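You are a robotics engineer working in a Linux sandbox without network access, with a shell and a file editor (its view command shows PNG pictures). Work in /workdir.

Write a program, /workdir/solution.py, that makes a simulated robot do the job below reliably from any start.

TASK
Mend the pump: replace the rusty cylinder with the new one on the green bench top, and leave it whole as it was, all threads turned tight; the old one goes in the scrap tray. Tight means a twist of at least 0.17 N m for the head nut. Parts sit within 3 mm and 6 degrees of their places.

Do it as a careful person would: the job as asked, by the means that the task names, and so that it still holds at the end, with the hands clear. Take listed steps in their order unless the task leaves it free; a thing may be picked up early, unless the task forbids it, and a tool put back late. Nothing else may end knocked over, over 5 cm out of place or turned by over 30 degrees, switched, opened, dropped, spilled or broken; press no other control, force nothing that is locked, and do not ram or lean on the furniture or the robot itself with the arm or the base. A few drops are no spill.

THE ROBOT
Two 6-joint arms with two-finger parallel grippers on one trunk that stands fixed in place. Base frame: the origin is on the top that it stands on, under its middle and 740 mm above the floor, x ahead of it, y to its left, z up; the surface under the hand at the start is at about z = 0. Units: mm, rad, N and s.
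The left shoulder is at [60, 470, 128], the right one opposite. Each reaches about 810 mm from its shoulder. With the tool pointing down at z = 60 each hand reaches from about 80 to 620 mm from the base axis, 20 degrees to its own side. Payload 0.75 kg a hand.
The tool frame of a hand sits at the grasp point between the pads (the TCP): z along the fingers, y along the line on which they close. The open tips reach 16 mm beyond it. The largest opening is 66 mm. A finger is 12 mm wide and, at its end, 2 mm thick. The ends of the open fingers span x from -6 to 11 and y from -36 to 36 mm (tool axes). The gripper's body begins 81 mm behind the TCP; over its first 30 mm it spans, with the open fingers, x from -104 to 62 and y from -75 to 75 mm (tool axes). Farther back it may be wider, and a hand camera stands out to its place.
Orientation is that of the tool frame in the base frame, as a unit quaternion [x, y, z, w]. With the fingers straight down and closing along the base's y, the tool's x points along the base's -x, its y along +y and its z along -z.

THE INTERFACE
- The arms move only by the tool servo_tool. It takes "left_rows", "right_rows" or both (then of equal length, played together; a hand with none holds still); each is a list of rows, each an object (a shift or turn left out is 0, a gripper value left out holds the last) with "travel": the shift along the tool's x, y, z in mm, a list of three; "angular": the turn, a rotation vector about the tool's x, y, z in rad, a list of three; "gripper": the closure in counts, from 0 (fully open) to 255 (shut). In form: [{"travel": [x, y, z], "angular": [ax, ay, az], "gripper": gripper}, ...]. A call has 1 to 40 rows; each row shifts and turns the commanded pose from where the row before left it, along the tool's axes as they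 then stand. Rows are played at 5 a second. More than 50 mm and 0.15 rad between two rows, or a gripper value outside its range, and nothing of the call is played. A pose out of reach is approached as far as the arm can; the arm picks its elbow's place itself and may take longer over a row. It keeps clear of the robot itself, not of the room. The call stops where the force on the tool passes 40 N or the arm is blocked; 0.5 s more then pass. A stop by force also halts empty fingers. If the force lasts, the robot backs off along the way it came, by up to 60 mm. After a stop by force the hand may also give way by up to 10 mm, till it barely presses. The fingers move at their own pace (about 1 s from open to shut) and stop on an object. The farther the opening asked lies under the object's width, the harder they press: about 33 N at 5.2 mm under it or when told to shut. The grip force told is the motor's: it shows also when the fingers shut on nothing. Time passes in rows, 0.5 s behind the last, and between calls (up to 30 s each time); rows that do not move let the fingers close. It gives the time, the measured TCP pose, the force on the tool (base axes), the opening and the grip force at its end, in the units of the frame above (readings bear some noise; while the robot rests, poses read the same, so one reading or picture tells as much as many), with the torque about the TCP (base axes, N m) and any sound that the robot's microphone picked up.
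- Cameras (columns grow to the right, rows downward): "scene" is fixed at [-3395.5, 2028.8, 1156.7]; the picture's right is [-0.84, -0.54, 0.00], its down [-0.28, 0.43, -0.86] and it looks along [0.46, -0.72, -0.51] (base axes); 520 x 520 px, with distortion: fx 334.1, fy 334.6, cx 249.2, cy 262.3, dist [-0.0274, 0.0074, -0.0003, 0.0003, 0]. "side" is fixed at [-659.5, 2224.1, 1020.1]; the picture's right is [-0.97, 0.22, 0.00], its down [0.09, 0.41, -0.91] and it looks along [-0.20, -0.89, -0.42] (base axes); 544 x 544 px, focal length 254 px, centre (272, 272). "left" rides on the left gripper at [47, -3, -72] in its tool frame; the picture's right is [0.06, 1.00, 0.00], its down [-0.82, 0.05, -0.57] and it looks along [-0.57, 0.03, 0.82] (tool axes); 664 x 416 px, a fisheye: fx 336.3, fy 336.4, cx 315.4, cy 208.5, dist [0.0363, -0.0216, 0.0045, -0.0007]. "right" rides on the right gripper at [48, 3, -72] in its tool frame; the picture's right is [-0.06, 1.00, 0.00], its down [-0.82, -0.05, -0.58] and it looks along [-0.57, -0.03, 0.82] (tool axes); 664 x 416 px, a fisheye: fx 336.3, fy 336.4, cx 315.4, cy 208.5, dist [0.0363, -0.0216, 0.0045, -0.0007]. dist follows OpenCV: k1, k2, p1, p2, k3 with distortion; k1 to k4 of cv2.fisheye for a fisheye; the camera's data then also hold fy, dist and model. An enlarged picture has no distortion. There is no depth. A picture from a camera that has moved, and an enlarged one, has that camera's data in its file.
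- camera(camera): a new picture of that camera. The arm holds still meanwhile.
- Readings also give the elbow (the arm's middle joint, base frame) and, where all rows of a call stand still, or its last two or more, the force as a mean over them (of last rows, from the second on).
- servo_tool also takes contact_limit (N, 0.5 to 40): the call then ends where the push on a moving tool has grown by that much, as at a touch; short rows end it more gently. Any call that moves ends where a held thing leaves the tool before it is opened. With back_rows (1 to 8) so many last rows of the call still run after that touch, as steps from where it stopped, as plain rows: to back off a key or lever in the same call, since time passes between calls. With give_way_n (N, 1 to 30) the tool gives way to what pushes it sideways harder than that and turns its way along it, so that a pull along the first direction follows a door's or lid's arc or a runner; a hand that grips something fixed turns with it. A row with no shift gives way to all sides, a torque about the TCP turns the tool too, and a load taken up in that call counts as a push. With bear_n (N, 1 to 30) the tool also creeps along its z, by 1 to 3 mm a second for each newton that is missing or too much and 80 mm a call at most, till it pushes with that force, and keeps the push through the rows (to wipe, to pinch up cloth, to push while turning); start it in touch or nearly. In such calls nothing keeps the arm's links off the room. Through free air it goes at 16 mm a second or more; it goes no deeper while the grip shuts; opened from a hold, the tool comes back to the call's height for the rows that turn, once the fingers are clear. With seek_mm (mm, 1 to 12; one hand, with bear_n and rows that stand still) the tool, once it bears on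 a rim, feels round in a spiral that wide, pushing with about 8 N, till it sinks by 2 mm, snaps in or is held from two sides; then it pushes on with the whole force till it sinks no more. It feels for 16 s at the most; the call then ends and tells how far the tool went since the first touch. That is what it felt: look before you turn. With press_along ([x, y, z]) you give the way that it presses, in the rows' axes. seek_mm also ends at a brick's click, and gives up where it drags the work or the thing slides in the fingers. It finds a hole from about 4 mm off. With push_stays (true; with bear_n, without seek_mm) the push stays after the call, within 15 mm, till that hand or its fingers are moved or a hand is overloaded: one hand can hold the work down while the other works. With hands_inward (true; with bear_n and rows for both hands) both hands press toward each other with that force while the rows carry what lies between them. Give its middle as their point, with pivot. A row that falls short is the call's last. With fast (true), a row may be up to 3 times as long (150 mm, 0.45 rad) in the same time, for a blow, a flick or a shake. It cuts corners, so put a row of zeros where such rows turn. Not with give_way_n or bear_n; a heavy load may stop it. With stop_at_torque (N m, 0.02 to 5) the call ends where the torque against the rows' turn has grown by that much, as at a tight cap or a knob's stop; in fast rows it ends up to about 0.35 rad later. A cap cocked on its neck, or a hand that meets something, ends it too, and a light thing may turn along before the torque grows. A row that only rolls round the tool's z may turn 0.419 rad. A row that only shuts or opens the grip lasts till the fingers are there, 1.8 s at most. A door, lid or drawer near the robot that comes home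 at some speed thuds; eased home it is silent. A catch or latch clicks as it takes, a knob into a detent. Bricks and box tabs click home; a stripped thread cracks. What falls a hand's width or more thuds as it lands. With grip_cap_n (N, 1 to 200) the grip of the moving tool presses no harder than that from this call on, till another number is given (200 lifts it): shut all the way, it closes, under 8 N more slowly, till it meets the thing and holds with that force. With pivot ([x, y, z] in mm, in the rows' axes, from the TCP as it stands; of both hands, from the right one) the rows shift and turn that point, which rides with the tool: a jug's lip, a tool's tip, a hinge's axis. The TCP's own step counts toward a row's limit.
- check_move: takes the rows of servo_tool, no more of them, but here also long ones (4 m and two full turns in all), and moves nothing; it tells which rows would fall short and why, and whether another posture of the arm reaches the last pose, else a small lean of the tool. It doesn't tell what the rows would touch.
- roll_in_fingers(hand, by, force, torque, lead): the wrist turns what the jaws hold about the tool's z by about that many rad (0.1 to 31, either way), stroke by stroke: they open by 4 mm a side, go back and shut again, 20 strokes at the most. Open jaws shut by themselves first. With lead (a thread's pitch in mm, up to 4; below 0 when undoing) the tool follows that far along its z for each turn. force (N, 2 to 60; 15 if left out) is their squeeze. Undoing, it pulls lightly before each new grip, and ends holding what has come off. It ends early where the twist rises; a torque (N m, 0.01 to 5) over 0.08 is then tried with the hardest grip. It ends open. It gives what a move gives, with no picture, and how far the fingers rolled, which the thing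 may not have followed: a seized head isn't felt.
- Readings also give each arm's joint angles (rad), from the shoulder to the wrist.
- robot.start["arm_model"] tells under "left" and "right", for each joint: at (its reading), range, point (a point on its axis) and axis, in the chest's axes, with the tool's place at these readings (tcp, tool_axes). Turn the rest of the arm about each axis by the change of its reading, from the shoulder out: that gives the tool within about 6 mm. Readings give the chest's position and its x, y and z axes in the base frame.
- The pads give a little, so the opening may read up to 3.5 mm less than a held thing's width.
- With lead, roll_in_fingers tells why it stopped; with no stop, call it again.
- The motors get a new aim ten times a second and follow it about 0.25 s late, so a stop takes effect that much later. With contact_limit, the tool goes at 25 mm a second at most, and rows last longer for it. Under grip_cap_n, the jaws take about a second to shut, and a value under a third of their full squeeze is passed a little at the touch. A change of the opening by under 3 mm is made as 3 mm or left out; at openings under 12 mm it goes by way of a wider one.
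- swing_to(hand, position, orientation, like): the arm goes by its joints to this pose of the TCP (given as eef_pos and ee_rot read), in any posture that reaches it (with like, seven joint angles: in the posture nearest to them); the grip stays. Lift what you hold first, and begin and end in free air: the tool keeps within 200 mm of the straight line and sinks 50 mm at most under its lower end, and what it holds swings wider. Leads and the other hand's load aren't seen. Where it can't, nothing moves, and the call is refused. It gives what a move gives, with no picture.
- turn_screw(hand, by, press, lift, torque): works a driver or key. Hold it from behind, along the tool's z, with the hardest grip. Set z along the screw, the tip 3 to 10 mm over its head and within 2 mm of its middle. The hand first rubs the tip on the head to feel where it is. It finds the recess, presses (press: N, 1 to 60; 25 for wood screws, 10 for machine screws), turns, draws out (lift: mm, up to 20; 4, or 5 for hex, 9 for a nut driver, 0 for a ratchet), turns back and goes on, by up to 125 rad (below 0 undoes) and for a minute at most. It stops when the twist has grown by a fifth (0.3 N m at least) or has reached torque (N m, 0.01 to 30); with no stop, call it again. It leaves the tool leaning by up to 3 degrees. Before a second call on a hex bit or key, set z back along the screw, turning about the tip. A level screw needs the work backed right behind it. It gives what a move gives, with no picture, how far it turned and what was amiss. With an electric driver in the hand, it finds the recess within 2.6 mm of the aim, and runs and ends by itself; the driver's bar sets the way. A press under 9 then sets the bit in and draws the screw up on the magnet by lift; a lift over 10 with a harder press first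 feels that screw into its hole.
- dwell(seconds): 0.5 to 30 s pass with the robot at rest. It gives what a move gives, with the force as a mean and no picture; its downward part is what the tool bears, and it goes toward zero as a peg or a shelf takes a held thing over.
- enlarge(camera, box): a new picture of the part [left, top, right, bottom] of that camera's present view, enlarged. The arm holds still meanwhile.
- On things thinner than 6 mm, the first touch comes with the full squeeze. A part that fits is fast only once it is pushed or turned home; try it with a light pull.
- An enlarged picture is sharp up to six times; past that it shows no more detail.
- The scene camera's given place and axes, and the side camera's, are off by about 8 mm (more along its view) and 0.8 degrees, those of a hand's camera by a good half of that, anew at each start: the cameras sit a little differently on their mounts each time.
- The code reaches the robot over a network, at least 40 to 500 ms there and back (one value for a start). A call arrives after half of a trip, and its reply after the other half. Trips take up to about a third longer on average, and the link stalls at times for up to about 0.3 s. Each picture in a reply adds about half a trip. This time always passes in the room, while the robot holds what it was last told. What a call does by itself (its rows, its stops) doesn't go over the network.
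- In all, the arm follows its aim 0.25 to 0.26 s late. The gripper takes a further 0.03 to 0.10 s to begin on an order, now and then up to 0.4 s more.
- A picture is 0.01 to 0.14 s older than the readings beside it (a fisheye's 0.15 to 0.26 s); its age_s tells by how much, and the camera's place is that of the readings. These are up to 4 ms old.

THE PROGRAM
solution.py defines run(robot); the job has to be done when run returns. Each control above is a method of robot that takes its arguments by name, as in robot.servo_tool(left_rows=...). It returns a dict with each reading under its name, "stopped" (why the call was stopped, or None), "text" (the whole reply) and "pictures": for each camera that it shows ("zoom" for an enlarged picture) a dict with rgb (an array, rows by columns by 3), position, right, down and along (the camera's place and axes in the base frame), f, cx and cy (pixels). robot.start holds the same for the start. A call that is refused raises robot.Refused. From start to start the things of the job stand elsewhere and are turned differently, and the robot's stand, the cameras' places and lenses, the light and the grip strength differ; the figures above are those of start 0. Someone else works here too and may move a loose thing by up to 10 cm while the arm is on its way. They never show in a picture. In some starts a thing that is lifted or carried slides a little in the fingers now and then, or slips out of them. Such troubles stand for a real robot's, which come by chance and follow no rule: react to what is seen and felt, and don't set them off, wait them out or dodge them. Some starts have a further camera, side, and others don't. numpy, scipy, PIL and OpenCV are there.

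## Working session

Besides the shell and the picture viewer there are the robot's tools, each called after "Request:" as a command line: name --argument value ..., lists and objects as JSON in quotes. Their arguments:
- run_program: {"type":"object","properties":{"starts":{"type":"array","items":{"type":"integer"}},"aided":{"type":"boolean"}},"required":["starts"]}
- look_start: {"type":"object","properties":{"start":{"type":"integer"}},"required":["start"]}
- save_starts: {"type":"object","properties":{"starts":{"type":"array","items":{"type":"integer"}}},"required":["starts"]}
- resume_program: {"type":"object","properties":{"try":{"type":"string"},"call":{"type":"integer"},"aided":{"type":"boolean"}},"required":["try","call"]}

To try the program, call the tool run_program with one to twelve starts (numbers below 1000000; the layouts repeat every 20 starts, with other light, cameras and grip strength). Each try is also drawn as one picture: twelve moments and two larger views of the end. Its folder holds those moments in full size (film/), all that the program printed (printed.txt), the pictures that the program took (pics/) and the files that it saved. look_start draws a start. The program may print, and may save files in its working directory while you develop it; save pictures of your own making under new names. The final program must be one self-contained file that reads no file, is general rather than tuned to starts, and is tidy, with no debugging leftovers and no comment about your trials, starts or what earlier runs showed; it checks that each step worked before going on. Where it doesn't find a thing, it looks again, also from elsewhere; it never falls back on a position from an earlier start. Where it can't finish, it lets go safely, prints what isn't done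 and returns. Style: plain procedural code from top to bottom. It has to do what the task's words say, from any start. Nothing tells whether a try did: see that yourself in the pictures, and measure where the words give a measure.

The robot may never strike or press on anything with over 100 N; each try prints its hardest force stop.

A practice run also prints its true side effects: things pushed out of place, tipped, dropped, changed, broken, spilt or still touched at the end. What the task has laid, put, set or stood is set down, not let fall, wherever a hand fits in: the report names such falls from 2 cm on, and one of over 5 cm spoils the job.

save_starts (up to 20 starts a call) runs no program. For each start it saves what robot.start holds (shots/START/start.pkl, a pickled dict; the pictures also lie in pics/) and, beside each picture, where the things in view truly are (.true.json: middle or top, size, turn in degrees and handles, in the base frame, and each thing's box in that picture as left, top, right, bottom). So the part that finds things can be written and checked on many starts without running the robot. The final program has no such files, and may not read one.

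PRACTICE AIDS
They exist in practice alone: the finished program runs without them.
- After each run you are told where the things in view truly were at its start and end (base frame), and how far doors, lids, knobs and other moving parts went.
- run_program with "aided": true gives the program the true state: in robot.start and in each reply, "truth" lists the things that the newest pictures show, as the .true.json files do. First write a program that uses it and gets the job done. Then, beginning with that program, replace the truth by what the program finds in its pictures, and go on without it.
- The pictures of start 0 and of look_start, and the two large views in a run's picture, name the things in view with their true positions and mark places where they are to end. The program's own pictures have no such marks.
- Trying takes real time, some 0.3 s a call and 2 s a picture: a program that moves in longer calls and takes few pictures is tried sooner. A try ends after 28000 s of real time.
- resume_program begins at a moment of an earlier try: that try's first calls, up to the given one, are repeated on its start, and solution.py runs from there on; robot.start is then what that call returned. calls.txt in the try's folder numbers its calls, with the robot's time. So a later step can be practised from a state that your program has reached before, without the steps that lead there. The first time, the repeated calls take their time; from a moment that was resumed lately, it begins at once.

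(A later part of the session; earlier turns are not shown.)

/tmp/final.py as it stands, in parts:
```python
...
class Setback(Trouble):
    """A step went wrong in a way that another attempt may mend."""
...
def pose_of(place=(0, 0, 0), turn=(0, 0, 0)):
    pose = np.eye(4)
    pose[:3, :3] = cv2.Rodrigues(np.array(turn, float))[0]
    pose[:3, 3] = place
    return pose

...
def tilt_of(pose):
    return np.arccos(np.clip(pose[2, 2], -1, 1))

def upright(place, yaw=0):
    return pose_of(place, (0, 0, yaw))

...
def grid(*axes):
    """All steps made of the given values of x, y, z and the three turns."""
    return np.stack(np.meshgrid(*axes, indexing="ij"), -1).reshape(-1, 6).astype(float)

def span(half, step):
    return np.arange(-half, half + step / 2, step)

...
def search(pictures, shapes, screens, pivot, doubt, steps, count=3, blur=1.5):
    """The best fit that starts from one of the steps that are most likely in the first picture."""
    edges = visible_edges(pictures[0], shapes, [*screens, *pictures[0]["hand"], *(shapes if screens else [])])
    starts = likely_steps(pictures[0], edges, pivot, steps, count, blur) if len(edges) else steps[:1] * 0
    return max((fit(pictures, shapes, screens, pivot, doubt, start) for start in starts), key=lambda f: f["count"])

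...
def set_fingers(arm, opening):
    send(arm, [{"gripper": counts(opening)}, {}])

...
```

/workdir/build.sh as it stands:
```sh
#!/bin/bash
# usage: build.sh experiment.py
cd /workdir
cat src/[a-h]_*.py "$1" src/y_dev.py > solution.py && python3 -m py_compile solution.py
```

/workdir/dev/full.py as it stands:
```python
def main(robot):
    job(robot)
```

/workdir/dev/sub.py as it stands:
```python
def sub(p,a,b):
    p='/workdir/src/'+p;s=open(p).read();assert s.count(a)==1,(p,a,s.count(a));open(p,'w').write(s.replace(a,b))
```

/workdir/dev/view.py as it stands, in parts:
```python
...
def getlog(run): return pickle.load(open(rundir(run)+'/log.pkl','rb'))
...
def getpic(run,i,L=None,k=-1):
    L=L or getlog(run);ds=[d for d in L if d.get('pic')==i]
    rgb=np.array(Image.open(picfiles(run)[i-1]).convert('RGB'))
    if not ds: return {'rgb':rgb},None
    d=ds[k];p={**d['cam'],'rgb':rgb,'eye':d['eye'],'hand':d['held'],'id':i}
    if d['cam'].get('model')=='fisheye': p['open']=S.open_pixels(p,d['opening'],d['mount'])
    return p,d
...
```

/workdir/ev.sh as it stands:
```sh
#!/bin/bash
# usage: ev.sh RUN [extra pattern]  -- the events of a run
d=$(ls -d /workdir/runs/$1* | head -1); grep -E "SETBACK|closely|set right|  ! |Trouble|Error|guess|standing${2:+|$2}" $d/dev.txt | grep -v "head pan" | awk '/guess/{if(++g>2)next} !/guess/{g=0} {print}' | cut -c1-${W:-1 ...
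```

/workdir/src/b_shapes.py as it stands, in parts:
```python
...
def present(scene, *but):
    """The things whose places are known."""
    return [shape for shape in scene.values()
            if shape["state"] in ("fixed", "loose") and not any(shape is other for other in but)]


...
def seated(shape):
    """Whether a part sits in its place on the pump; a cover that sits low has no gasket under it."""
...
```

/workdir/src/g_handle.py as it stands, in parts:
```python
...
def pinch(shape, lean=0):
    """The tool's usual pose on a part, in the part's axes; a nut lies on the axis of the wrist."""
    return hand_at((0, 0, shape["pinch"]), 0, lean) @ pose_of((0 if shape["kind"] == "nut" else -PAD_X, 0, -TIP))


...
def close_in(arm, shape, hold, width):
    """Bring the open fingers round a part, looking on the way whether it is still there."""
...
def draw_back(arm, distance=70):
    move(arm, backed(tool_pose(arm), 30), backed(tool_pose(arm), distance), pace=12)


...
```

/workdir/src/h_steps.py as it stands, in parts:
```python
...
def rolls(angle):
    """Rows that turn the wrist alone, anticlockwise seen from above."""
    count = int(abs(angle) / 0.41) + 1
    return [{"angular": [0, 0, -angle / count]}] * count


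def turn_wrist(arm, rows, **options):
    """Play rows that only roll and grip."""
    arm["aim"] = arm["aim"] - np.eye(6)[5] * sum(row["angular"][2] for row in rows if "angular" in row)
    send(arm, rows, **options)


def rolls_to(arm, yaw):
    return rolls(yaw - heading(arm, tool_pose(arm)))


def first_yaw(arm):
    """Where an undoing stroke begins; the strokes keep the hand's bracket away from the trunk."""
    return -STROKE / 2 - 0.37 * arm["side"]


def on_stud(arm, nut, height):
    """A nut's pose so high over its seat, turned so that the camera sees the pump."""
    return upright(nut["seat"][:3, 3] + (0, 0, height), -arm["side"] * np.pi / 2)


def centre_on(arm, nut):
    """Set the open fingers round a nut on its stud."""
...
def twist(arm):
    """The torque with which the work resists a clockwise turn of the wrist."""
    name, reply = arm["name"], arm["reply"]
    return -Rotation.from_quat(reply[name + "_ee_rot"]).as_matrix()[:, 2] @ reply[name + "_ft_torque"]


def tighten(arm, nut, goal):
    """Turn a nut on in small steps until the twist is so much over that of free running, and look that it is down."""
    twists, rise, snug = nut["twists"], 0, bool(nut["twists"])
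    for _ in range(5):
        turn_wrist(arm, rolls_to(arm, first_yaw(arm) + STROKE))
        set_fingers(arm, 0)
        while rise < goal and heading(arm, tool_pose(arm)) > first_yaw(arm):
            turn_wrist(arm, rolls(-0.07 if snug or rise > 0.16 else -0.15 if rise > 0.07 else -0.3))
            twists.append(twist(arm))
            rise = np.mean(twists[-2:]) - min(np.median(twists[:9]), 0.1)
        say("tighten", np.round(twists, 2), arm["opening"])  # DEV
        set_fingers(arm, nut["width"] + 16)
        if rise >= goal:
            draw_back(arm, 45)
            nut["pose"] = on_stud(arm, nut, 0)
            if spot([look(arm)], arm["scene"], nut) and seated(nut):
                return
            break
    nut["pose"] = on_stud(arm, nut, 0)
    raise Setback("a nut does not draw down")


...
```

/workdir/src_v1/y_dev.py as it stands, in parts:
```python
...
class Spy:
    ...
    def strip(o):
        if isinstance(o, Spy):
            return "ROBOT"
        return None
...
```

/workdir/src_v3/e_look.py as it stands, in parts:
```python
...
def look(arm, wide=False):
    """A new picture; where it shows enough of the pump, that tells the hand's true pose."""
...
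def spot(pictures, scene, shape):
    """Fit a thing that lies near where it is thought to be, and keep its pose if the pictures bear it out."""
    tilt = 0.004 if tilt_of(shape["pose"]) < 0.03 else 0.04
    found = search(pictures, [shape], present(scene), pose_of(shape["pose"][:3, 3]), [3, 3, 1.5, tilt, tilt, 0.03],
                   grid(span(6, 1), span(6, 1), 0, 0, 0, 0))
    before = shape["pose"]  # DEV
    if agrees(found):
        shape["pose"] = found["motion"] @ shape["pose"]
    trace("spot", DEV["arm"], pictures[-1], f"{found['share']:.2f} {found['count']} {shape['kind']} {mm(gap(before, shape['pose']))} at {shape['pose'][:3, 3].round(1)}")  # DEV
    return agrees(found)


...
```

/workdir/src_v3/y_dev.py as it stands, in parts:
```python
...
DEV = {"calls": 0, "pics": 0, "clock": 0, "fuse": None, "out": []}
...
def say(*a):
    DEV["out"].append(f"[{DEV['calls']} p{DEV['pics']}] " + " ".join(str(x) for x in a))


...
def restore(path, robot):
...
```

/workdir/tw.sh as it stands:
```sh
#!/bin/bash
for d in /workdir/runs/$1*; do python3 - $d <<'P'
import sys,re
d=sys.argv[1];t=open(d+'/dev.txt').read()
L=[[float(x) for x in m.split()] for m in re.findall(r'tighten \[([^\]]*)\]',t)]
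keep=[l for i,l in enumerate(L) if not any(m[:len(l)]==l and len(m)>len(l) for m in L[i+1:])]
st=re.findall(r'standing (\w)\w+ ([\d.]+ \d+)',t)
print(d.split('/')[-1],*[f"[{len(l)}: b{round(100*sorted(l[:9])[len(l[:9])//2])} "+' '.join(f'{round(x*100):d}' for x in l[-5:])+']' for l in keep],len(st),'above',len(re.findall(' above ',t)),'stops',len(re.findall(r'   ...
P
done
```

Request:
run_program --starts '[120,121,122,123]' --aided true

```text
start 120: the program ran to its end; ended at 1238 s after 587 calls; force stops 0; side effects: none; picture: runs/043_start120/film.png
truly, at the start (base frame, mm): cylinder middle [357.0, 84.0, 25.0], turned -99.0 degrees; valve plate middle [175.0, 75.0, 154.0], turned -90.0 degrees; head gasket middle [175.0, 75.0, 160.0], turned -90.0 degrees; head cover middle [175.0, 75.0, 176.0], turned -90.0 degrees; cylinder middle [175.0, -115.0, 125.0], turned -90.0 degrees; valve plate middle [175.0, -115.0, 154.0], turned -90.0 degrees; head gasket middle [175.0, -115.0, 160.0], turned -90.0 degrees; head cover middle [175.0, -115.0, 175.0], turned -90.0 degrees; copper pipe middle [175.0, -20.0, 203.0], turned -90.0 degrees; head nut middle [136.0, 75.0, 194.0], turned -90.0 degrees; head nut middle [214.0, 75.0, 194.0], turned -90.0 degrees; head nut middle [136.0, -115.0, 194.0], turned -90.0 degrees; head nut middle [214.0, -115.0, 194.0], turned -90.0 degrees; rusty cylinder middle [175.0, 75.0, 125.0], turned -90.0 degrees; pump scrap top [317.0, 217.0, 4.0], turned -122.0 degrees; leaflet middle [387.0, -242.0, 133.0], turned -88.0 degrees
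truly, at the end (base frame, mm): cylinder middle [175.0, 75.0, 125.0], turned -53.0 degrees; valve plate middle [174.0, 74.0, 154.0], turned -90.0 degrees; head gasket middle [175.0, 76.0, 160.0], turned -90.0 degrees; head cover middle [176.0, 76.0, 175.0], turned -90.0 degrees; cylinder middle [175.0, -115.0, 125.0], turned -90.0 degrees; valve plate middle [175.0, -115.0, 154.0], turned -90.0 degrees; head gasket middle [175.0, -115.0, 160.0], turned -90.0 degrees; head cover middle [175.0, -115.0, 175.0], turned -90.0 degrees; copper pipe middle [176.0, -19.0, 203.0], turned -90.0 degrees; head nut middle [136.0, 75.0, 194.0], turned 155.0 degrees; head nut middle [214.0, 75.0, 194.0], turned 32.0 degrees; head nut middle [136.0, -115.0, 194.0], turned -90.0 degrees; head nut middle [214.0, -115.0, 194.0], turned -90.0 degrees; rusty cylinder middle [316.0, 218.0, 29.0], turned -89.0 degrees; pump scrap top [317.0, 217.0, 4.0], turned -122.0 degrees; leaflet middle [387.0, -242.0, 133.0], turned -88.0 degrees
Setback: the nut is not where it was.
The pump is mended.

start 121: the program ran to its end; ended at 1463 s after 738 calls; force stops 0; side effects: none; picture: runs/043_start121/film.png
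truly, at the start (base frame, mm): cylinder middle [179.0, -219.0, 25.0], turned 48.0 degrees; valve plate middle [125.0, 125.0, 154.0], turned -90.0 degrees; head gasket middle [125.0, 125.0, 160.0], turned -90.0 degrees; head cover middle [125.0, 125.0, 176.0], turned -90.0 degrees; head cover middle [125.0, -65.0, 175.0], turned -90.0 degrees; head nut middle [164.0, 125.0, 194.0], turned -90.0 degrees; rusty cylinder middle [125.0, 125.0, 125.0], turned -90.0 degrees; pump scrap top [213.0, 317.0, 4.0], turned -95.0 degrees; leaflet middle [339.0, -265.0, 133.0], turned -90.0 degrees; scrap tray middle [213.0, 317.0, 13.0], turned -95.0 degrees
truly, at the end (base frame, mm): cylinder middle [125.0, 126.0, 125.0], turned 37.0 degrees; valve plate middle [125.0, 125.0, 154.0], turned -90.0 degrees; head gasket middle [126.0, 124.0, 160.0], turned -90.0 degrees; head cover middle [125.0, 125.0, 175.0], turned -90.0 degrees; cylinder middle [125.0, -65.0, 125.0], turned -90.0 degrees; valve plate middle [125.0, -65.0, 154.0], turned -90.0 degrees; head gasket middle [125.0, -65.0, 160.0], turned -90.0 degrees; head cover middle [125.0, -65.0, 175.0], turned -90.0 degrees; copper pipe middle [126.0, 29.0, 203.0], turned -90.0 degrees; head nut middle [86.0, 125.0, 194.0], turned -9.0 degrees; head nut middle [164.0, 125.0, 194.0], turned 45.0 degrees; head nut middle [86.0, -65.0, 194.0], turned -90.0 degrees; head nut middle [164.0, -65.0, 194.0], turned -90.0 degrees; rusty cylinder middle [214.0, 316.0, 29.0], turned -90.0 degrees; pump scrap top [213.0, 317.0, 4.0], turned -95.0 degrees; leaflet middle [339.0, -265.0, 133.0], turned -90.0 degrees
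Setback: the plate slipped out of the fingers.
Setback: the plate is not where it was.
Setback: the plate is not where it was.
The pump is mended.

start 122: the program ran to its end; ended at 1272 s after 658 calls; force stops 0; side effects: none; picture: runs/043_start122/film.png
truly, at the start (base frame, mm): cylinder middle [114.0, -326.0, 25.0], turned -97.0 degrees; valve plate middle [175.0, 25.0, 154.0], turned -90.0 degrees; head gasket middle [175.0, 25.0, 160.0], turned -90.0 degrees; head cover middle [175.0, 25.0, 176.0], turned -90.0 degrees; cylinder middle [175.0, -165.0, 125.0], turned -90.0 degrees; head gasket middle [175.0, -165.0, 160.0], turned -90.0 degrees; head cover middle [175.0, -165.0, 175.0], turned -90.0 degrees; copper pipe middle [175.0, -70.0, 203.0], turned -90.0 degrees; head nut middle [136.0, 25.0, 194.0], turned -90.0 degrees; head nut middle [214.0, 25.0, 194.0], turned -90.0 degrees; head nut middle [136.0, -165.0, 194.0], turned -90.0 degrees; head nut middle [214.0, -165.0, 194.0], turned -90.0 degrees; rusty cylinder middle [175.0, 25.0, 125.0], turned -90.0 degrees; pump scrap top [139.0, 223.0, 4.0], turned -111.0 degrees; leaflet middle [369.0, -326.0, 133.0], turned -96.0 degrees; chip shield middle [200.0, 640.0, 29.0], turned 0.0 degrees
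truly, at the end (base frame, mm): cylinder middle [174.0, 25.0, 125.0], turned 72.0 degrees; valve plate middle [174.0, 24.0, 154.0], turned -90.0 degrees; head gasket middle [174.0, 25.0, 160.0], turned -90.0 degrees; head cover middle [174.0, 25.0, 175.0], turned -90.0 degrees; cylinder middle [175.0, -165.0, 125.0], turned -90.0 degrees; valve plate middle [175.0, -165.0, 154.0], turned -90.0 degrees; head gasket middle [175.0, -165.0, 160.0], turned -90.0 degrees; head cover middle [175.0, -165.0, 175.0], turned -90.0 degrees; copper pipe middle [175.0, -70.0, 203.0], turned -90.0 degrees; head nut middle [136.0, 25.0, 194.0], turned 138.0 degrees; head nut middle [214.0, 25.0, 194.0], turned -10.0 degrees; head nut middle [136.0, -165.0, 194.0], turned -90.0 degrees; head nut middle [214.0, -165.0, 194.0], turned -90.0 degrees; rusty cylinder middle [138.0, 223.0, 29.0], turned -90.0 degrees; pump scrap top [139.0, 223.0, 4.0], turned -111.0 degrees; leaflet middle [369.0, -326.0, 133.0], turned -96.0 degrees
Setback: a pose is out of reach.
Setback: a nut does not draw down.
The pump is mended.

start 123: the program ran to its end; ended at 1107 s after 547 calls; force stops 0; side effects: none; picture: runs/043_start123/film.png
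truly, at the start (base frame, mm): cylinder middle [186.0, -297.0, 25.0], turned -50.0 degrees; valve plate middle [125.0, 75.0, 154.0], turned -90.0 degrees; head gasket middle [125.0, 75.0, 160.0], turned -90.0 degrees; head cover middle [125.0, 75.0, 176.0], turned -90.0 degrees; cylinder middle [125.0, -115.0, 125.0], turned -90.0 degrees; valve plate middle [125.0, -115.0, 154.0], turned -90.0 degrees; head gasket middle [125.0, -115.0, 160.0], turned -90.0 degrees; head cover middle [125.0, -115.0, 175.0], turned -90.0 degrees; copper pipe middle [125.0, -20.0, 203.0], turned -90.0 degrees; head nut middle [164.0, 75.0, 194.0], turned -90.0 degrees; head nut middle [164.0, -115.0, 194.0], turned -90.0 degrees; rusty cylinder middle [125.0, 75.0, 125.0], turned -90.0 degrees; pump scrap top [46.0, 237.0, 4.0], turned -54.0 degrees; leaflet middle [342.0, -219.0, 133.0], turned -91.0 degrees; scrap tray middle [46.0, 237.0, 13.0], turned -54.0 degrees
truly, at the end (base frame, mm): cylinder middle [125.0, 76.0, 125.0], turned 0.0 degrees; valve plate middle [126.0, 75.0, 154.0], turned -89.0 degrees; head gasket middle [125.0, 74.0, 160.0], turned -90.0 degrees; head cover middle [125.0, 74.0, 175.0], turned -90.0 degrees; cylinder middle [125.0, -115.0, 125.0], turned -90.0 degrees; valve plate middle [125.0, -115.0, 154.0], turned -90.0 degrees; head gasket middle [125.0, -115.0, 160.0], turned -90.0 degrees; head cover middle [125.0, -115.0, 175.0], turned -90.0 degrees; copper pipe middle [125.0, -21.0, 203.0], turned -90.0 degrees; head nut middle [86.0, 75.0, 194.0], turned -31.0 degrees; head nut middle [164.0, 75.0, 194.0], turned 50.0 degrees; head nut middle [86.0, -115.0, 194.0], turned -90.0 degrees; head nut middle [164.0, -115.0, 194.0], turned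 -90.0 degrees; rusty cylinder middle [44.0, 236.0, 29.0], turned -45.0 degrees; pump scrap top [46.0, 237.0, 4.0], turned -54.0 degrees; leaflet middle [342.0, -219.0, 133.0], turned -91.0 degrees
The pump is mended.
```

Request:
run_program --starts '[124,125,126,127]' --aided true

```text
start 124: the program ran to its end; ended at 1119 s after 549 calls; force stops 0; side effects: none; picture: runs/044_start124/film.png
truly, at the start (base frame, mm): cylinder middle [164.0, -298.0, 25.0], turned 40.0 degrees; valve plate middle [125.0, 75.0, 154.0], turned -90.0 degrees; head gasket middle [125.0, 75.0, 160.0], turned -90.0 degrees; head cover middle [125.0, 75.0, 176.0], turned -90.0 degrees; cylinder middle [125.0, -115.0, 125.0], turned -90.0 degrees; valve plate middle [125.0, -115.0, 154.0], turned -90.0 degrees; head gasket middle [125.0, -115.0, 160.0], turned -90.0 degrees; head cover middle [125.0, -115.0, 175.0], turned -90.0 degrees; copper pipe middle [125.0, -20.0, 203.0], turned -90.0 degrees; head nut middle [164.0, 75.0, 194.0], turned -90.0 degrees; head nut middle [164.0, -115.0, 194.0], turned -90.0 degrees; rusty cylinder middle [125.0, 75.0, 125.0], turned -90.0 degrees; pump scrap top [111.0, 282.0, 4.0], turned -121.0 degrees; leaflet middle [322.0, -326.0, 133.0], turned -91.0 degrees; scrap tray middle [111.0, 282.0, 13.0], turned -121.0 degrees
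truly, at the end (base frame, mm): cylinder middle [125.0, 75.0, 125.0], turned 120.0 degrees; valve plate middle [125.0, 76.0, 154.0], turned -90.0 degrees; head gasket middle [125.0, 75.0, 160.0], turned -90.0 degrees; head cover middle [125.0, 75.0, 175.0], turned -90.0 degrees; cylinder middle [125.0, -115.0, 125.0], turned -90.0 degrees; valve plate middle [125.0, -115.0, 154.0], turned -90.0 degrees; head gasket middle [125.0, -115.0, 160.0], turned -90.0 degrees; head cover middle [125.0, -115.0, 175.0], turned -90.0 degrees; copper pipe middle [124.0, -20.0, 203.0], turned -90.0 degrees; head nut middle [86.0, 75.0, 194.0], turned 13.0 degrees; head nut middle [164.0, 75.0, 194.0], turned -15.0 degrees; head nut middle [86.0, -115.0, 194.0], turned -90.0 degrees; head nut middle [164.0, -115.0, 194.0], turned -90.0 degrees; rusty cylinder middle [110.0, 282.0, 29.0], turned -90.0 degrees; pump scrap top [111.0, 282.0, 4.0], turned -121.0 degrees; leaflet middle [322.0, -326.0, 133.0], turned -91.0 degrees
The pump is mended.

start 125: the program ran to its end; ended at 1095 s after 572 calls; force stops 0; side effects: none; picture: runs/044_start125/film.png
truly, at the start (base frame, mm): cylinder middle [91.0, -277.0, 25.0], turned 2.0 degrees; valve plate middle [125.0, 125.0, 154.0], turned -90.0 degrees; head gasket middle [125.0, 125.0, 160.0], turned -90.0 degrees; head cover middle [125.0, 125.0, 176.0], turned -90.0 degrees; cylinder middle [125.0, -65.0, 125.0], turned -90.0 degrees; valve plate middle [125.0, -65.0, 154.0], turned -90.0 degrees; head gasket middle [125.0, -65.0, 160.0], turned -90.0 degrees; head cover middle [125.0, -65.0, 175.0], turned -90.0 degrees; copper pipe middle [125.0, 30.0, 203.0], turned -90.0 degrees; head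 nut middle [164.0, 125.0, 194.0], turned -90.0 degrees; head nut middle [86.0, -65.0, 194.0], turned -90.0 degrees; head nut middle [164.0, -65.0, 194.0], turned -90.0 degrees; rusty cylinder middle [125.0, 125.0, 125.0], turned -90.0 degrees; pump scrap top [273.0, 291.0, 4.0], turned -56.0 degrees; scrap tray middle [273.0, 291.0, 13.0], turned -56.0 degrees; leaflet middle [316.0, -221.0, 133.0], turned -86.0 degrees
truly, at the end (base frame, mm): cylinder middle [125.0, 125.0, 125.0], turned 66.0 degrees; valve plate middle [125.0, 125.0, 154.0], turned -90.0 degrees; head gasket middle [125.0, 124.0, 160.0], turned -90.0 degrees; head cover middle [125.0, 124.0, 175.0], turned -90.0 degrees; cylinder middle [125.0, -65.0, 125.0], turned -90.0 degrees; valve plate middle [125.0, -65.0, 154.0], turned -90.0 degrees; head gasket middle [125.0, -65.0, 160.0], turned -90.0 degrees; head cover middle [125.0, -65.0, 175.0], turned -90.0 degrees; copper pipe middle [125.0, 29.0, 203.0], turned -90.0 degrees; head nut middle [86.0, 125.0, 194.0], turned -69.0 degrees; head nut middle [164.0, 125.0, 194.0], turned 121.0 degrees; head nut middle [86.0, -65.0, 194.0], turned -90.0 degrees; head nut middle [164.0, -65.0, 194.0], turned -90.0 degrees; rusty cylinder middle [272.0, 291.0, 29.0], turned -90.0 degrees; pump scrap top [273.0, 291.0, 4.0], turned -56.0 degrees; leaflet middle [316.0, -221.0, 133.0], turned -86.0 degrees
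Setback: the nut is not where it was.
The pump is mended.

start 126: the program ran to its end; ended at 998 s after 532 calls; force stops 0; side effects: none; picture: runs/044_start126/film.png
truly, at the start (base frame, mm): cylinder middle [211.0, -227.0, 25.0], turned 131.0 degrees; head gasket middle [175.0, 125.0, 160.0], turned -90.0 degrees; head cover middle [175.0, 125.0, 176.0], turned -90.0 degrees; cylinder middle [175.0, -65.0, 125.0], turned -90.0 degrees; valve plate middle [175.0, -65.0, 154.0], turned -90.0 degrees; head gasket middle [175.0, -65.0, 160.0], turned -90.0 degrees; head cover middle [175.0, -65.0, 175.0], turned -90.0 degrees; copper pipe middle [175.0, 30.0, 203.0], turned -90.0 degrees; head nut middle [136.0, 125.0, 194.0], turned -90.0 degrees; head nut middle [214.0, 125.0, 194.0], turned -90.0 degrees; head nut middle [136.0, -65.0, 194.0], turned -90.0 degrees; head nut middle [214.0, -65.0, 194.0], turned -90.0 degrees; rusty cylinder middle [175.0, 125.0, 125.0], turned -90.0 degrees; pump scrap top [355.0, 140.0, 4.0], turned 113.0 degrees; leaflet middle [370.0, -303.0, 133.0], turned -92.0 degrees; scrap tray middle [355.0, 140.0, 13.0], turned 113.0 degrees
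truly, at the end (base frame, mm): cylinder middle [175.0, 125.0, 125.0], turned 135.0 degrees; valve plate middle [175.0, 125.0, 154.0], turned -90.0 degrees; head gasket middle [175.0, 125.0, 160.0], turned -90.0 degrees; head cover middle [175.0, 125.0, 175.0], turned -90.0 degrees; cylinder middle [175.0, -65.0, 125.0], turned -90.0 degrees; valve plate middle [175.0, -65.0, 154.0], turned -90.0 degrees; head gasket middle [175.0, -65.0, 160.0], turned -90.0 degrees; head cover middle [175.0, -65.0, 175.0], turned -90.0 degrees; copper pipe middle [174.0, 30.0, 203.0], turned -90.0 degrees; head nut middle [136.0, 125.0, 194.0], turned -16.0 degrees; head nut middle [214.0, 125.0, 194.0], turned 37.0 degrees; head nut middle [136.0, -65.0, 194.0], turned -90.0 degrees; head nut middle [214.0, -65.0, 194.0], turned -90.0 degrees; rusty cylinder middle [359.0, 140.0, 29.0], turned -60.0 degrees; pump scrap top [355.0, 140.0, 4.0], turned 113.0 degrees; leaflet middle [370.0, -303.0, 133.0], turned -92.0 degrees
The pump is mended.

start 127: the program ran to its end; ended at 1232 s after 533 calls; force stops 0; side effects: none; picture: runs/044_start127/film.png
truly, at the start (base frame, mm): cylinder middle [120.0, -334.0, 25.0], turned -121.0 degrees; valve plate middle [125.0, 75.0, 154.0], turned -90.0 degrees; head gasket middle [125.0, 75.0, 160.0], turned -90.0 degrees; head cover middle [125.0, 75.0, 176.0], turned -90.0 degrees; cylinder middle [125.0, -115.0, 125.0], turned -90.0 degrees; head gasket middle [125.0, -115.0, 160.0], turned -90.0 degrees; head cover middle [125.0, -115.0, 175.0], turned -90.0 degrees; copper pipe middle [125.0, -20.0, 203.0], turned -90.0 degrees; head nut middle [164.0, 75.0, 194.0], turned -90.0 degrees; head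 nut middle [86.0, -115.0, 194.0], turned -90.0 degrees; head nut middle [164.0, -115.0, 194.0], turned -90.0 degrees; rusty cylinder middle [125.0, 75.0, 125.0], turned -90.0 degrees; pump scrap top [178.0, 286.0, 4.0], turned -94.0 degrees; leaflet middle [324.0, -361.0, 133.0], turned -91.0 degrees; scrap tray middle [178.0, 286.0, 13.0], turned -94.0 degrees; chip shield middle [150.0, 690.0, 29.0], turned 0.0 degrees
truly, at the end (base frame, mm): cylinder middle [125.0, 75.0, 125.0], turned -27.0 degrees; valve plate middle [125.0, 74.0, 154.0], turned -90.0 degrees; head gasket middle [125.0, 75.0, 160.0], turned -90.0 degrees; head cover middle [125.0, 75.0, 175.0], turned -90.0 degrees; cylinder middle [125.0, -115.0, 125.0], turned -90.0 degrees; valve plate middle [125.0, -115.0, 154.0], turned -90.0 degrees; head gasket middle [125.0, -115.0, 160.0], turned -90.0 degrees; head cover middle [125.0, -115.0, 175.0], turned -90.0 degrees; copper pipe middle [126.0, -20.0, 203.0], turned -90.0 degrees; head nut middle [86.0, 75.0, 194.0], turned 17.0 degrees; head nut middle [164.0, 75.0, 194.0], turned 63.0 degrees; head nut middle [86.0, -115.0, 194.0], turned -90.0 degrees; head nut middle [164.0, -115.0, 194.0], turned -90.0 degrees; rusty cylinder middle [178.0, 284.0, 29.0], turned -90.0 degrees; pump scrap top [178.0, 286.0, 4.0], turned -94.0 degrees; leaflet middle [324.0, -361.0, 133.0], turned -91.0 degrees
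The pump is mended.
```

```bash
cd /workdir; ./tw.sh 043; ./tw.sh 044; for r in 043_start120 043_start121 044_start125; do echo == $r; W=150 ./ev.sh $r | grep -v guess; done; echo; grep -n -B6 -A14 "SETBACK" runs/043_start122/dev.txt | cut -c1-260
```

```text
043_start120 [22: b4 16 21 30 29 35] [24: b2 8 11 17 32 42] 2 above 6 stops 0
043_start121 [20: b6 17 19 23 33 34] [23: b3 9 11 11 33 28] 2 above 7 stops 1
043_start122 [20: b2 5 2 5 11 16] [26: b2 23 22 28 27 33] [24: b1 14 8 21 33 38] 2 above 7 stops 1
043_start123 [21: b8 18 20 24 34 43] [29: b2 13 12 12 30 44] 2 above 6 stops 0
044_start124 [32: b4 29 31 27 35 42] [22: b6 9 18 27 25 42] 2 above 6 stops 0
044_start125 [17: b11 22 40 25 44 53] [28: b3 12 17 23 34 43] 2 above 6 stops 0
044_start126 [22: b6 22 30 27 35 33] [22: b2 5 6 10 14 46] 2 above 6 stops 0
044_start127 [19: b7 14 16 15 52 39] [21: b3 12 10 12 17 52] 2 above 6 stops 0
== 043_start120
[36 p16]   standing tray 0.72 1244 [143. 237.  12.] 1
[36 p16]   standing cylinder 0.80 1208 [182. 103.  25.] 0
[302 p74] SETBACK fit_nuts the nut is not where it was
[325 p81] closely nut 3 0.82 0.47 [ 33. 206.  15.] 3
[328 p81] set right nut left width 22.6 pick -15.0 set -15.0 tilt 0.0 to 0.0 [-25. 235.   0.] fails 0.0
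== 043_start121
[36 p16]   standing tray 0.77 845 [ 87. 287.  12.] 1
[36 p16]   standing cylinder 0.75 454 [  54. -249.   26.] 0
[243 p61]   ! servo_tool stopped in row 25 (left hand): the held thing left the tool; the commanded pose is now the measured one ['heard: thud, thud']
[243 p61] SETBACK build_head the plate slipped out of the fingers
[267 p68] closely plate 3 0.55 0.33 [266. 164.   3.] 179
[289 p75] closely valve 3 0.41 0.21 [-171.  158.   25.] 12
[299 p78] closely valve 3 0.49 0.19 [ 36. 240.  13.] 134
[308 p81] closely valve 3 0.44 0.34 [125. 235.  25.] 59
[311 p81] set right plate left width 55.5 pick -30.0 set -45.0 tilt 179.0 to 105.0 [200. 261.  50.] fails 0.0
[330 p86] SETBACK build_head the plate is not where it was
[353 p93] closely plate 3 0.68 0.36 [200. 310.   4.] 180
[374 p100] closely valve 3 0.75 0.67 [ 60. 196.   7.] 0
[377 p100] set right plate left width 55.5 pick -45.0 set -82.0 tilt 180.0 to 52.0 [200. 502.  40.] fails 0.0
[396 p105] SETBACK build_head the plate is not where it was
[421 p112] closely plate 3 0.68 0.45 [201. 488.   5.] 1
== 044_start125
[36 p16]   standing tray 0.75 1088 [147. 260.  12.] 0
[36 p16]   standing cylinder 0.81 474 [ -34. -307.   25.] 0
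[290 p74] SETBACK fit_nuts the nut is not where it was
[314 p81] closely nut 3 0.82 0.43 [109. 120.  15.] 3
[317 p81] set right nut left width 22.6 pick -8.0 set -8.0 tilt 0.0 to 0.0 [140.  55.   0.] fails 0.0

70-[201 p49]   option right 0.35 7 -165
71-[202 p49]   option right 0.5 14 -135
72-[203 p49]   option right 0.6 0 -45
73-[206 p50]    spot right 0.96 104 cylinder [ 0.5 -1.  -0.4] [-0. -0.  0.] at [ -60.5 -256.5   -0.2]
74-[208 p51]    spot right 0.88 95 cylinder [ 0.2  0.1 -0. ] [-0.  -0.1  0. ] at [ -60.4 -256.5   -0.2]
75-[209 p51]   ! servo_tool  ["right hand out of reach, approached as far as the arm can: row 5 (row 5: the arm would meet the robot's body; short by 6.0 mm and 0.0 rad)"]
76:[209 p51] SETBACK fit_cylinder a pose is out of reach
77-[209 p51] CHECKPOINT call209
78-[213 p51]   option right 0.5 9 -135
79-[214 p51]   option right 0.6 1 -45
80-[216 p52]    locate right 0.00 0 [0. 0. 0.] [0. 0. 0.]
81-[216 p52]    spot right 0.95 101 cylinder [-1.   1.3  0.7] [0.  0.1 0. ] at [ -61.4 -255.2    0.5]
82-[218 p53]    locate right 0.00 0 [0. 0. 0.] [0. 0. 0.]
83-[218 p53]    spot right 0.97 101 cylinder [0.4 0.  0.1] [ 0.   0.1 -0. ] at [ -61.  -255.2    0.6]
84-[221 p53] close in cylinder [-0.3 -0.4 -0.3] [-0.   0.1 -0.3]
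85-[222 p53] grab cylinder 54.6
86-[225 p54]    locate right 0.00 0 [0. 0. 0.] [0. 0. 0.]
87-[225 p54]    grip right 0.91 89 cylinder [ 0.7  0.  -0.2] [-0.1  0.1  0. ] at [ -47.9 -243.2   37.5] 0.3
88-[225 p54]    truth cylinder [ -48 -243   62] -97/0; rusty cylinder [-37 293  29] -90/0
89-[228 p55]    grip right 0.76 74 cylinder [ 0.4 -0.  -0.1] [ 0.1  0.1 -0. ] at [ -2.2  19.4 216.7] 0.2
90-[228 p55]    truth cylinder [ -1  19 241] 72/0; rusty cylinder [-37 293  29] -90/0
--
163-[343 p82]    truth head nut [-39  95 198] -163/0; head nut [139 251  10] 121/0
164-[352 p83]    truth head nut [-39  95 197] -91/0; head nut [139 251  10] 121/0
165-[364 p84]    truth head nut [-39  95 195] -18/0; head nut [139 251  10] 121/0
166-[379 p84] tighten [0.04 0.06 0.01 0.01 0.   0.05 0.02 0.   0.03 0.07 0.06 0.05 0.02] 22.9
167-[389 p84] tighten [0.04 0.06 0.01 0.01 0.   0.05 0.02 0.   0.03 0.07 0.06 0.05 0.02 0.03 0.04 0.05 0.02 0.05 0.11 0.16] 22.9
168-[392 p85]    spot left 0.88 49 nut [-1.6  1.   4.2] [-0. -0.  0.] at [-40.6  96.  188.2]
169:[392 p85] SETBACK fit_nuts a nut does not draw down
170-[392 p85] CHECKPOINT call392
171-[402 p87] close in nut [ 0.1 -0.5  1.4] [-0.1  0.  -0. ]
172-[416 p88]    truth head nut [-39  95 200] -136/0; head nut [139 251  10] 121/0
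173-[420 p88] grab nut 23.5
174-[421 p88]   pull [ 0.1 -0.9  2.7] [0.3 0.  0. ] F [2.1, -10.1, 4.6] slack [ 0 -7  2  0 -1  0] open 23.5
175-[424 p89]    grip left 0.98 55 nut [-0.1  0.1  0.6] [0.1 0.3 0. ] at [-39.1  93.3 205.9] 0.4
176-[424 p89]    truth head nut [-39  94 216] -135/2; head nut [139 251  10] 121/0
177-[427 p90]    grip left 0.98 55 nut [ 0. -0.  0.] [ 0.1  0.1 -0. ] at [-38.9  94.5 213.5] 0.1
178-[427 p90]    truth head nut [-39  95 224] -134/1; head nut [139 251  10] 121/0
179-[429 p91]    grip left 0.96 54 nut [ 0.  -0.  -0.1] [ 0.1  0.  -0. ] at [-39.3  95.3 199.8] 0.1
180-[429 p91]    truth head nut [-39  95 210] -134/1; head nut [139 251  10] 121/0
181-[432 p91]   above [-1.1 -0.   0.4] [ 0.1  0.  -0.1]
182-[433 p91]    press [ 0.1 -0.8  0.7] [-0.3 -0.1 -0. ] F [0.7, 1.7, -2.1] slack [ 0  1  5  1 -1  0] open 23.5
183-[434 p92]    grip left 0.96 54 nut [ 0.1 -0.  -0.1] [-0.   0.1  0. ] at [-39.2  94.2 190.9] 0.2
```

```bash
cd /workdir/dev; export OMP_NUM_THREADS=1; python3 - <<'E'
from view import *
L=getlog('043_start122')
for d in L:
    if d.get('pic')==85: print(d['kind'],d['text']); t=d['truth']
t=t if isinstance(t,list) else t['things']
print([(x['centre'],x['yaw']) for x in t if 'nut' in x['name']])
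E
python3 view.py 043_start122 a.png 2 3 85:230,130,430,300 85:230,130,430,300:raw; grep -h -A1 "^\[[0-9 p]*\] tighten" ../runs/04[0134]*/dev.txt | grep "spot" | sed 's/.*spot left//' | awk '{print $1,$2,$(NF-2),$(NF-1),$NF}' | tr '\n' ';'
```

```text
locate 0.97 212 [ 0.3  0.4 -0.1] [-0.   0.1  0. ]
spot 0.88 49 nut [-1.6  1.   4.2] [-0. -0.  0.] at [-40.6  96.  188.2]
[([136.0, 25.0, 194.0], 2.0), ([314.0, 181.0, 10.0], 121.0)]
0.86 48 [-39.2 95.2 184.5];0.86 48 95.1 184. ];0.93 52 [-39.1 94.8 184.5];0.95 53 [-38.6 95.1 184.4];0.93 52 39.2 95.2 184.4];0.95 53 [-39. 94.6 184.8];0.88 49 [-38. 95.4 184.6];0.93 52 95.4 184. ];0.86 48 94.8 185. ];0.96 54 [-38.6 95.4 184.6];0.88 49 39.1 95.2 184.1];0.95 53 [-39. 94.7 184.7];0.91 51 95.1 185. ];0.96 54 [-38.6 95.3 184.4];0.98 55 [-38.5 95.2 184.1];0.88 49 39.4 95.2 183.6];0.96 54 [-39. 94.9 184.6];0.89 50 [-38.1 95.3 184.2];0.93 52 39.3 95.1 184.2];0.89 50 [-39.1 95. 185.3];0.86 48 [-38.8 95.2 184.7];0.88 49 39.3 95.2 183.7];0.93 52 [-38.9 94.9 184.9];0.98 55 95.1 184. ];0.86 48 39.1 95.2 184.2];0.89 50 [-39. 94.7 184.9];0.89 50 [-38.8 95.8 185.2];0.80 45 39.3 95.4 183.8];0.91 51 94.9 185. ];0.88 49 [-40.6 96. 188.2];0.86 48 [-39.2 95.5 184.7];0.91 51 39. 95.1 184.3];0.89 50 [-39.2 95.2 185.2];0.95 53 [-38.1 96. 184.1];0.89 50 39.2 95.3 184.2];0.95 53 95. 185. ];0.96 54 [-38.9 95.3 184.9];0.96 54 39. 95.2 184.3];0.88 49 [-39.1 94.8 185.3];0.98 55 [-38.2 95.4 184.6];1.00 56 39.4 95.4 183.6];0.91 51 [-39. 94.7 185.3];0.91 51 [-38.7 95.6 185.1];0.84 47 39.2 95.3 184.8];0.86 48 [-39. 94.8 185.1];0.86 48 [-38. 95.4 184.3];0.86 48 39.1 95.5 185.6];0.89 50 [-38.8 94.7 184.8];
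```

View /workdir/v/a.png

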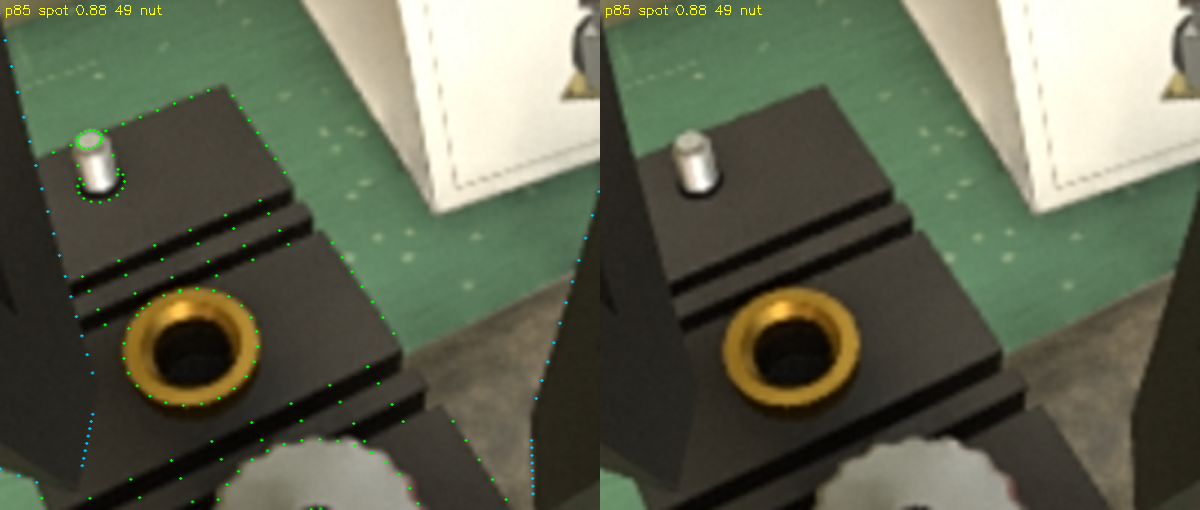

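```bash
cd /workdir/dev; export OMP_NUM_THREADS=1; python3 - <<'E'
from sub import sub
sub('e_look.py','''    tilt = 0.004 if tilt_of(shape["pose"]) < 0.03 else 0.04
    found = search(pictures, [shape], present(scene), pose_of(shape["pose"][:3, 3]), [3, 3, 1.5, tilt, tilt, 0.03],
                   grid(span(6, 1), span(6, 1), 0, 0, 0, 0))
''','''    tilt = 0.004 if tilt_of(shape["pose"]) < 0.03 else 0.04
    if shape.get("screwed"):
        doubt, steps = [0.2, 0.2, 1.5, tilt, tilt, 0.03], grid(0, 0, span(8, 1), 0, 0, 0)
    else:
        doubt, steps = [3, 3, 1.5, tilt, tilt, 0.03], grid(span(6, 1), span(6, 1), 0, 0, 0, 0)
    found = search(pictures, [shape], present(scene), pose_of(shape["pose"][:3, 3]), doubt, steps)
''')
E
cd ..; ./build.sh dev/full.py; cd dev; cat > nutchk.py <<'E'
from view import *
import re
S.trace=lambda k,a,p,t,*x: OUT.append(t)
S.DEV['arm']=None
for run in sorted(glob.glob('/workdir/runs/04[0134]_*')):
    txt=open(run+'/dev.txt').read();L=getlog(run);OUT=[]
    for i in re.findall(r'tighten [^\n]*(?:\n [^\n]*)*\n\[\d+ p(\d+)\] +spot',txt):
        p,d=getpic(run,int(i),L);sc=d['scene']
        at=np.array(d['text'].split(' at ')[1].strip('[]').split(),float)
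        nut=sc['nut',1,int(np.sign(at[0]))];nut['pose']=S.upright(nut['seat'][:3,3],-np.pi/2)
        S.spot([p],sc,nut);OUT[-1]=OUT[-1][:4]+' '+str((nut['pose']-nut['seat'])[:3,3].round(1))
    print(run[-3:],*OUT)
E
python3 nutchk.py; ls; grep -l "undo\|loosen" *.py
```

```text
112 0.86 [-0.1  0.1  0.4] 0.86 [0.  0.  0.2] 0.95 [-0.1 -0.2  0.9]
113 0.95 [0.3 0.  0.2] 0.93 [0.2 0.2 0.7] 0.93 [ 0.  -0.3  1. ]
114 0.79 [0.3 0.3 1.5] 0.91 [ 0.3 -0.   0.9] 0.88 [ 0.1 -0.3  1.7]
115 0.95 [0.3 0.2 0.5] 0.89 [0.  0.1 0.2] 0.96 [-0.  -0.3  1.1]
116 0.89 [ 0.3 -0.1  1.3] 0.96 [0.2 0.2 0.5]
117 1.00 [0.4 0.2 0.1] 0.88 [0.  0.1 0.4] 0.96 [ 0.1  0.2 -0.2]
118 0.89 [ 0.4 -0.1 -1.2] 0.93 [0.1 0.3 1.3] 0.96 [-0.1 -0.2  2.4]
119 0.88 [0.2 0.1 0.5] 0.88 [0.  0.1 0.4] 0.93 [ 0.1 -0.1  1. ]
120 1.00 [0.2 0.1 0.3] 0.88 [0.  0.1 0.4] 0.95 [ 0.  -0.3  1.5]
121 0.86 [0.2 0.3 0.5] 0.80 [-0.   0.2  0.5] 0.91 [-0. -0.  1.]
122 0.84 [0.  0.1 0.3] 0.86 [-0.3  0.2  1.6] 0.93 [-0.1  0.1  0.9] 0.95 [-0.2 -0.1  2.6]
123 0.88 [ 0.4 -0.  -2.3] 0.86 [0.  0.1 0.6] 0.96 [ 0.  -0.2  1.7]
124 1.00 [-0.1  0.3  1.8] 0.98 [0.  0.1 0. ] 0.89 [-0.1 -0.3  1.8]
125 0.93 [0.5 0.2 0.3] 1.00 [ 0.3  0.2 -0.1] 0.93 [-0.  -0.3  1.6]
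126 0.86 [0.2 0.3 0.7] 0.80 [0.2 0.2 0.5] 0.88 [ 0.  -0.3  1.8]
127 0.86 [-0.1  0.4  3.7] 0.88 [-0.3  0.1  3.1] 0.95 [ 0.1 -0.2  1. ]
G.pkl
c1.py
c2.py
common.py
cover.py
crop.py
cur.py
cylfit.py
drift.py
drops.py
drops2.py
dropset.py
dropview.py
dry.py
dryfix.py
e1.py
e10.py
e11.py
e2.py
e3.py
e4.py
e5.py
e6.py
e7.py
e8.py
e9.py
edge0.py
empty.py
f1.py
f2.py
f3.py
findtest.py
full.py
g1.py
g2.py
g3.py
g4.py
g5.pkl
g5.py
g6.py
gapt.py
gapt2.py
k1.py
k2.py
m1.py
m2.py
maps.py
meas.py
mem.py
nutchk.py
nutcurve.py
nutfit.py
odd.py
p1.py
pole.py
poses.py
probe.py
r1.py
rect.py
resume.py
sb.py
standtest.py
stress.py
sub.py
t1.py
t101.py
t4.py
t45.py
t45b.py
t45c.py
t45d.py
t45e.py
t46.py
t4b.py
t88.py
t88b.py
t89.py
traychk.py
trayview.py
util.py
valvetest.py
view.py
vis0.py
walls.py
```

```bash
cd /workdir/dev; export OMP_NUM_THREADS=1; cp ../src_v3/e_look.py ../src/e_look.py; python3 - <<'E'
from sub import sub
sub('h_steps.py','''def tighten(arm, nut, goal):
''','''def drawn_down(arm, nut):
    """Look from two sides whether a nut is down on the cover."""
    pictures, nut["pose"] = [], on_stud(arm, nut, 0)
    draw_back(arm, 45)
    for yaw in (0, -arm["side"] * np.pi / 2):
        turn_wrist(arm, rolls_to(arm, yaw))
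        pictures.append(look(arm))
    return spot(pictures, arm["scene"], nut) and seated(nut)


def tighten(arm, nut, goal):
''')
sub('h_steps.py','''        if rise >= goal:
            draw_back(arm, 45)
            nut["pose"] = on_stud(arm, nut, 0)
            if spot([look(arm)], arm["scene"], nut) and seated(nut):
                return
            break
    nut["pose"] = on_stud(arm, nut, 0)
    raise Setback("a nut does not draw down")
''','''        if rise >= goal:
            break
    if rise < goal or not drawn_down(arm, nut):
        nut["pose"] = on_stud(arm, nut, 0)
        raise Setback("a nut does not draw down")
''')
E
cat nutcurve.py; grep -n "CHECKPOINT fit_nuts" ../runs/041_start119/dev.txt ../runs/043_start121/dev.txt; grep -n "tighten" -A3 ../runs/041_start119/dev.txt | tail -12 | cut -c1-220
```

```text
def main(robot):
    arms = DEV["arms"] = restore("/workdir/runs/034_start109/ck_fit_nuts.pkl", robot)
    arm = arms[0]
    nut = arm["scene"]["nut", 1, 1]
    nut["pose"] = on_stud(arm, nut, 0)
    close_in(arm, nut, pinch(nut), nut["width"])
    nut["pose"] = on_stud(arm, nut, 0)
    centre_on(arm, nut)
    turn_wrist(arm, rolls_to(arm, first_yaw(arm)))
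    def sweep(name, step, n):
        out = []
        for _ in range(n):
            turn_wrist(arm, rolls(step))
            out.append(f"{arm['joints'][5]:.2f}:{twist(arm) * 100:.0f}/{norm(arm['reply']['left_ft_force'][:2]):.0f}")
        say(name, *out)
    sweep("free ccw", 0.06, 6)
    set_fingers(arm, 0)
    sweep("ccw", 0.05, 14)
    sweep("ccw", 0.15, 18)
    set_fingers(arm, 40)
    draw_back(arm, 45)
    look(arm)
../runs/041_start119/dev.txt:193:[545 p107] CHECKPOINT fit_nuts
../runs/043_start121/dev.txt:286:[697 p158] CHECKPOINT fit_nuts
167-[437 p95]    spot left 0.98 55 nut [ 0.1 -0.5 -0.1] [0. 0. 0.] at [171.4 174.5   0.3]
--
185:[510 p103] tighten [ 0.05 -0.01  0.04  0.02  0.04  0.    0.    0.02  0.07  0.07  0.06  0.12  0.13] 22.9
186:[523 p103] tighten [ 0.05 -0.01  0.04  0.02  0.04  0.    0.    0.02  0.07  0.07  0.06  0.12  0.13  0.09  0.08  0.11  0.11  0.17  0.16  0.15  0.2   0.32  0.29] 22.9
187-[526 p104]    spot left 0.88 49 nut [ 0.3  0.2 -0.3] [-0.  0.  0.] at [ 39.3  95.2 183.7]
188-[528 p105]    spot left 0.86 48 nut [-0.2  0.4  1.4] [-0. -0. -0.] at [-38.9  95.6 186.1]
189-[530 p106]    spot left 0.95 53 nut [-0.   0.2 -0.5] [ 0. -0.  0.] at [-38.9  95.8 185.5]
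--
191:[542 p106] tighten [0.04 0.04 0.02 0.01 0.03 0.04 0.05 0.09 0.06 0.02 0.02 0.02 0.06 0.06 0.05 0.07 0.13 0.21 0.17 0.1  0.09 0.26 0.5 ] 23.1
192-[545 p107]    spot left 0.93 52 nut [ 0.1 -0.1  0.9] [ 0. -0. -0.] at [-38.9  94.9 184.9]
193-[545 p107] CHECKPOINT fit_nuts
194-[548 p108]    spot right 0.90 74 pipe [-2.1  0.  -0.5] [-0.2  0.  -0.1] at [  1.8 -96.  208.3]
```

```bash
cd /workdir; cat > dev/nutcurve.py <<'E'
def main(robot):
    arms = DEV["arms"] = restore("/workdir/runs/041_start119/ck_fit_nuts.pkl", robot)
    arm = arms[0]
    def sweep(name, step, n):
        out = []
        for _ in range(n):
            turn_wrist(arm, rolls(step))
            out.append(f"{arm['joints'][5]:.2f}:{twist(arm) * 100:.0f}")
        say(name, *out)
    for end in (1, -1):
        nut = arm["scene"]["nut", 1, end]
        nut["pose"] = on_stud(arm, nut, 0)
        close_in(arm, nut, pinch(nut), nut["width"])
        nut["pose"] = on_stud(arm, nut, 0)
        centre_on(arm, nut)
        turn_wrist(arm, rolls_to(arm, first_yaw(arm)))
        sweep("free ccw", 0.06, 6)
        set_fingers(arm, 0)
        sweep("ccw", 0.03, 20)
        sweep("ccw", 0.15, 14)
        set_fingers(arm, 40)
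        say(drawn_down(arm, nut))
E
./build.sh dev/nutcurve.py
```

```text
(no output)
```

Request:
resume_program --try "041_start119" --call 545 --aided true

```text
start 119: the program ran to its end; ended at 1265 s after 125 calls; force stops 0; side effects: none; picture: runs/045_start119/film.png
truly, at the start (base frame, mm): cylinder middle [87.0, -299.0, 25.0], turned 36.0 degrees; head gasket middle [175.0, 125.0, 160.0], turned -90.0 degrees; head cover middle [175.0, 125.0, 176.0], turned -90.0 degrees; cylinder middle [175.0, -65.0, 125.0], turned -90.0 degrees; valve plate middle [175.0, -65.0, 154.0], turned -90.0 degrees; head gasket middle [175.0, -65.0, 160.0], turned -90.0 degrees; head cover middle [175.0, -65.0, 175.0], turned -90.0 degrees; copper pipe middle [175.0, 30.0, 203.0], turned -90.0 degrees; head nut middle [136.0, 125.0, 194.0], turned -90.0 degrees; head nut middle [214.0, 125.0, 194.0], turned -90.0 degrees; head nut middle [214.0, -65.0, 194.0], turned -90.0 degrees; rusty cylinder middle [175.0, 125.0, 125.0], turned -90.0 degrees; pump scrap top [295.0, 299.0, 4.0], turned -58.0 degrees; leaflet middle [356.0, -256.0, 133.0], turned -91.0 degrees; scrap tray middle [295.0, 299.0, 13.0], turned -58.0 degrees
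truly, at the end (base frame, mm): cylinder middle [175.0, 126.0, 125.0], turned 114.0 degrees; head gasket middle [176.0, 124.0, 160.0], turned -90.0 degrees; head cover middle [176.0, 124.0, 176.0], turned -90.0 degrees; cylinder middle [175.0, -65.0, 125.0], turned -90.0 degrees; valve plate middle [175.0, -65.0, 154.0], turned -90.0 degrees; head gasket middle [175.0, -65.0, 160.0], turned -90.0 degrees; head cover middle [175.0, -65.0, 175.0], turned -90.0 degrees; copper pipe middle [173.0, -66.0, 189.0], turned -180.0 degrees; head nut middle [136.0, 125.0, 194.0], turned -171.0 degrees; head nut middle [214.0, 125.0, 194.0], turned 45.0 degrees; head nut middle [136.0, -65.0, 194.0], turned -90.0 degrees; head nut middle [214.0, -65.0, 194.0], turned -90.0 degrees; rusty cylinder middle [296.0, 301.0, 29.0], turned -90.0 degrees; pump scrap top [295.0, 299.0, 4.0], turned -58.0 degrees; leaflet middle [356.0, -256.0, 133.0], turned -91.0 degrees; scrap tray middle [295.0, 299.0, 13.0], turned -58.0 degrees
```

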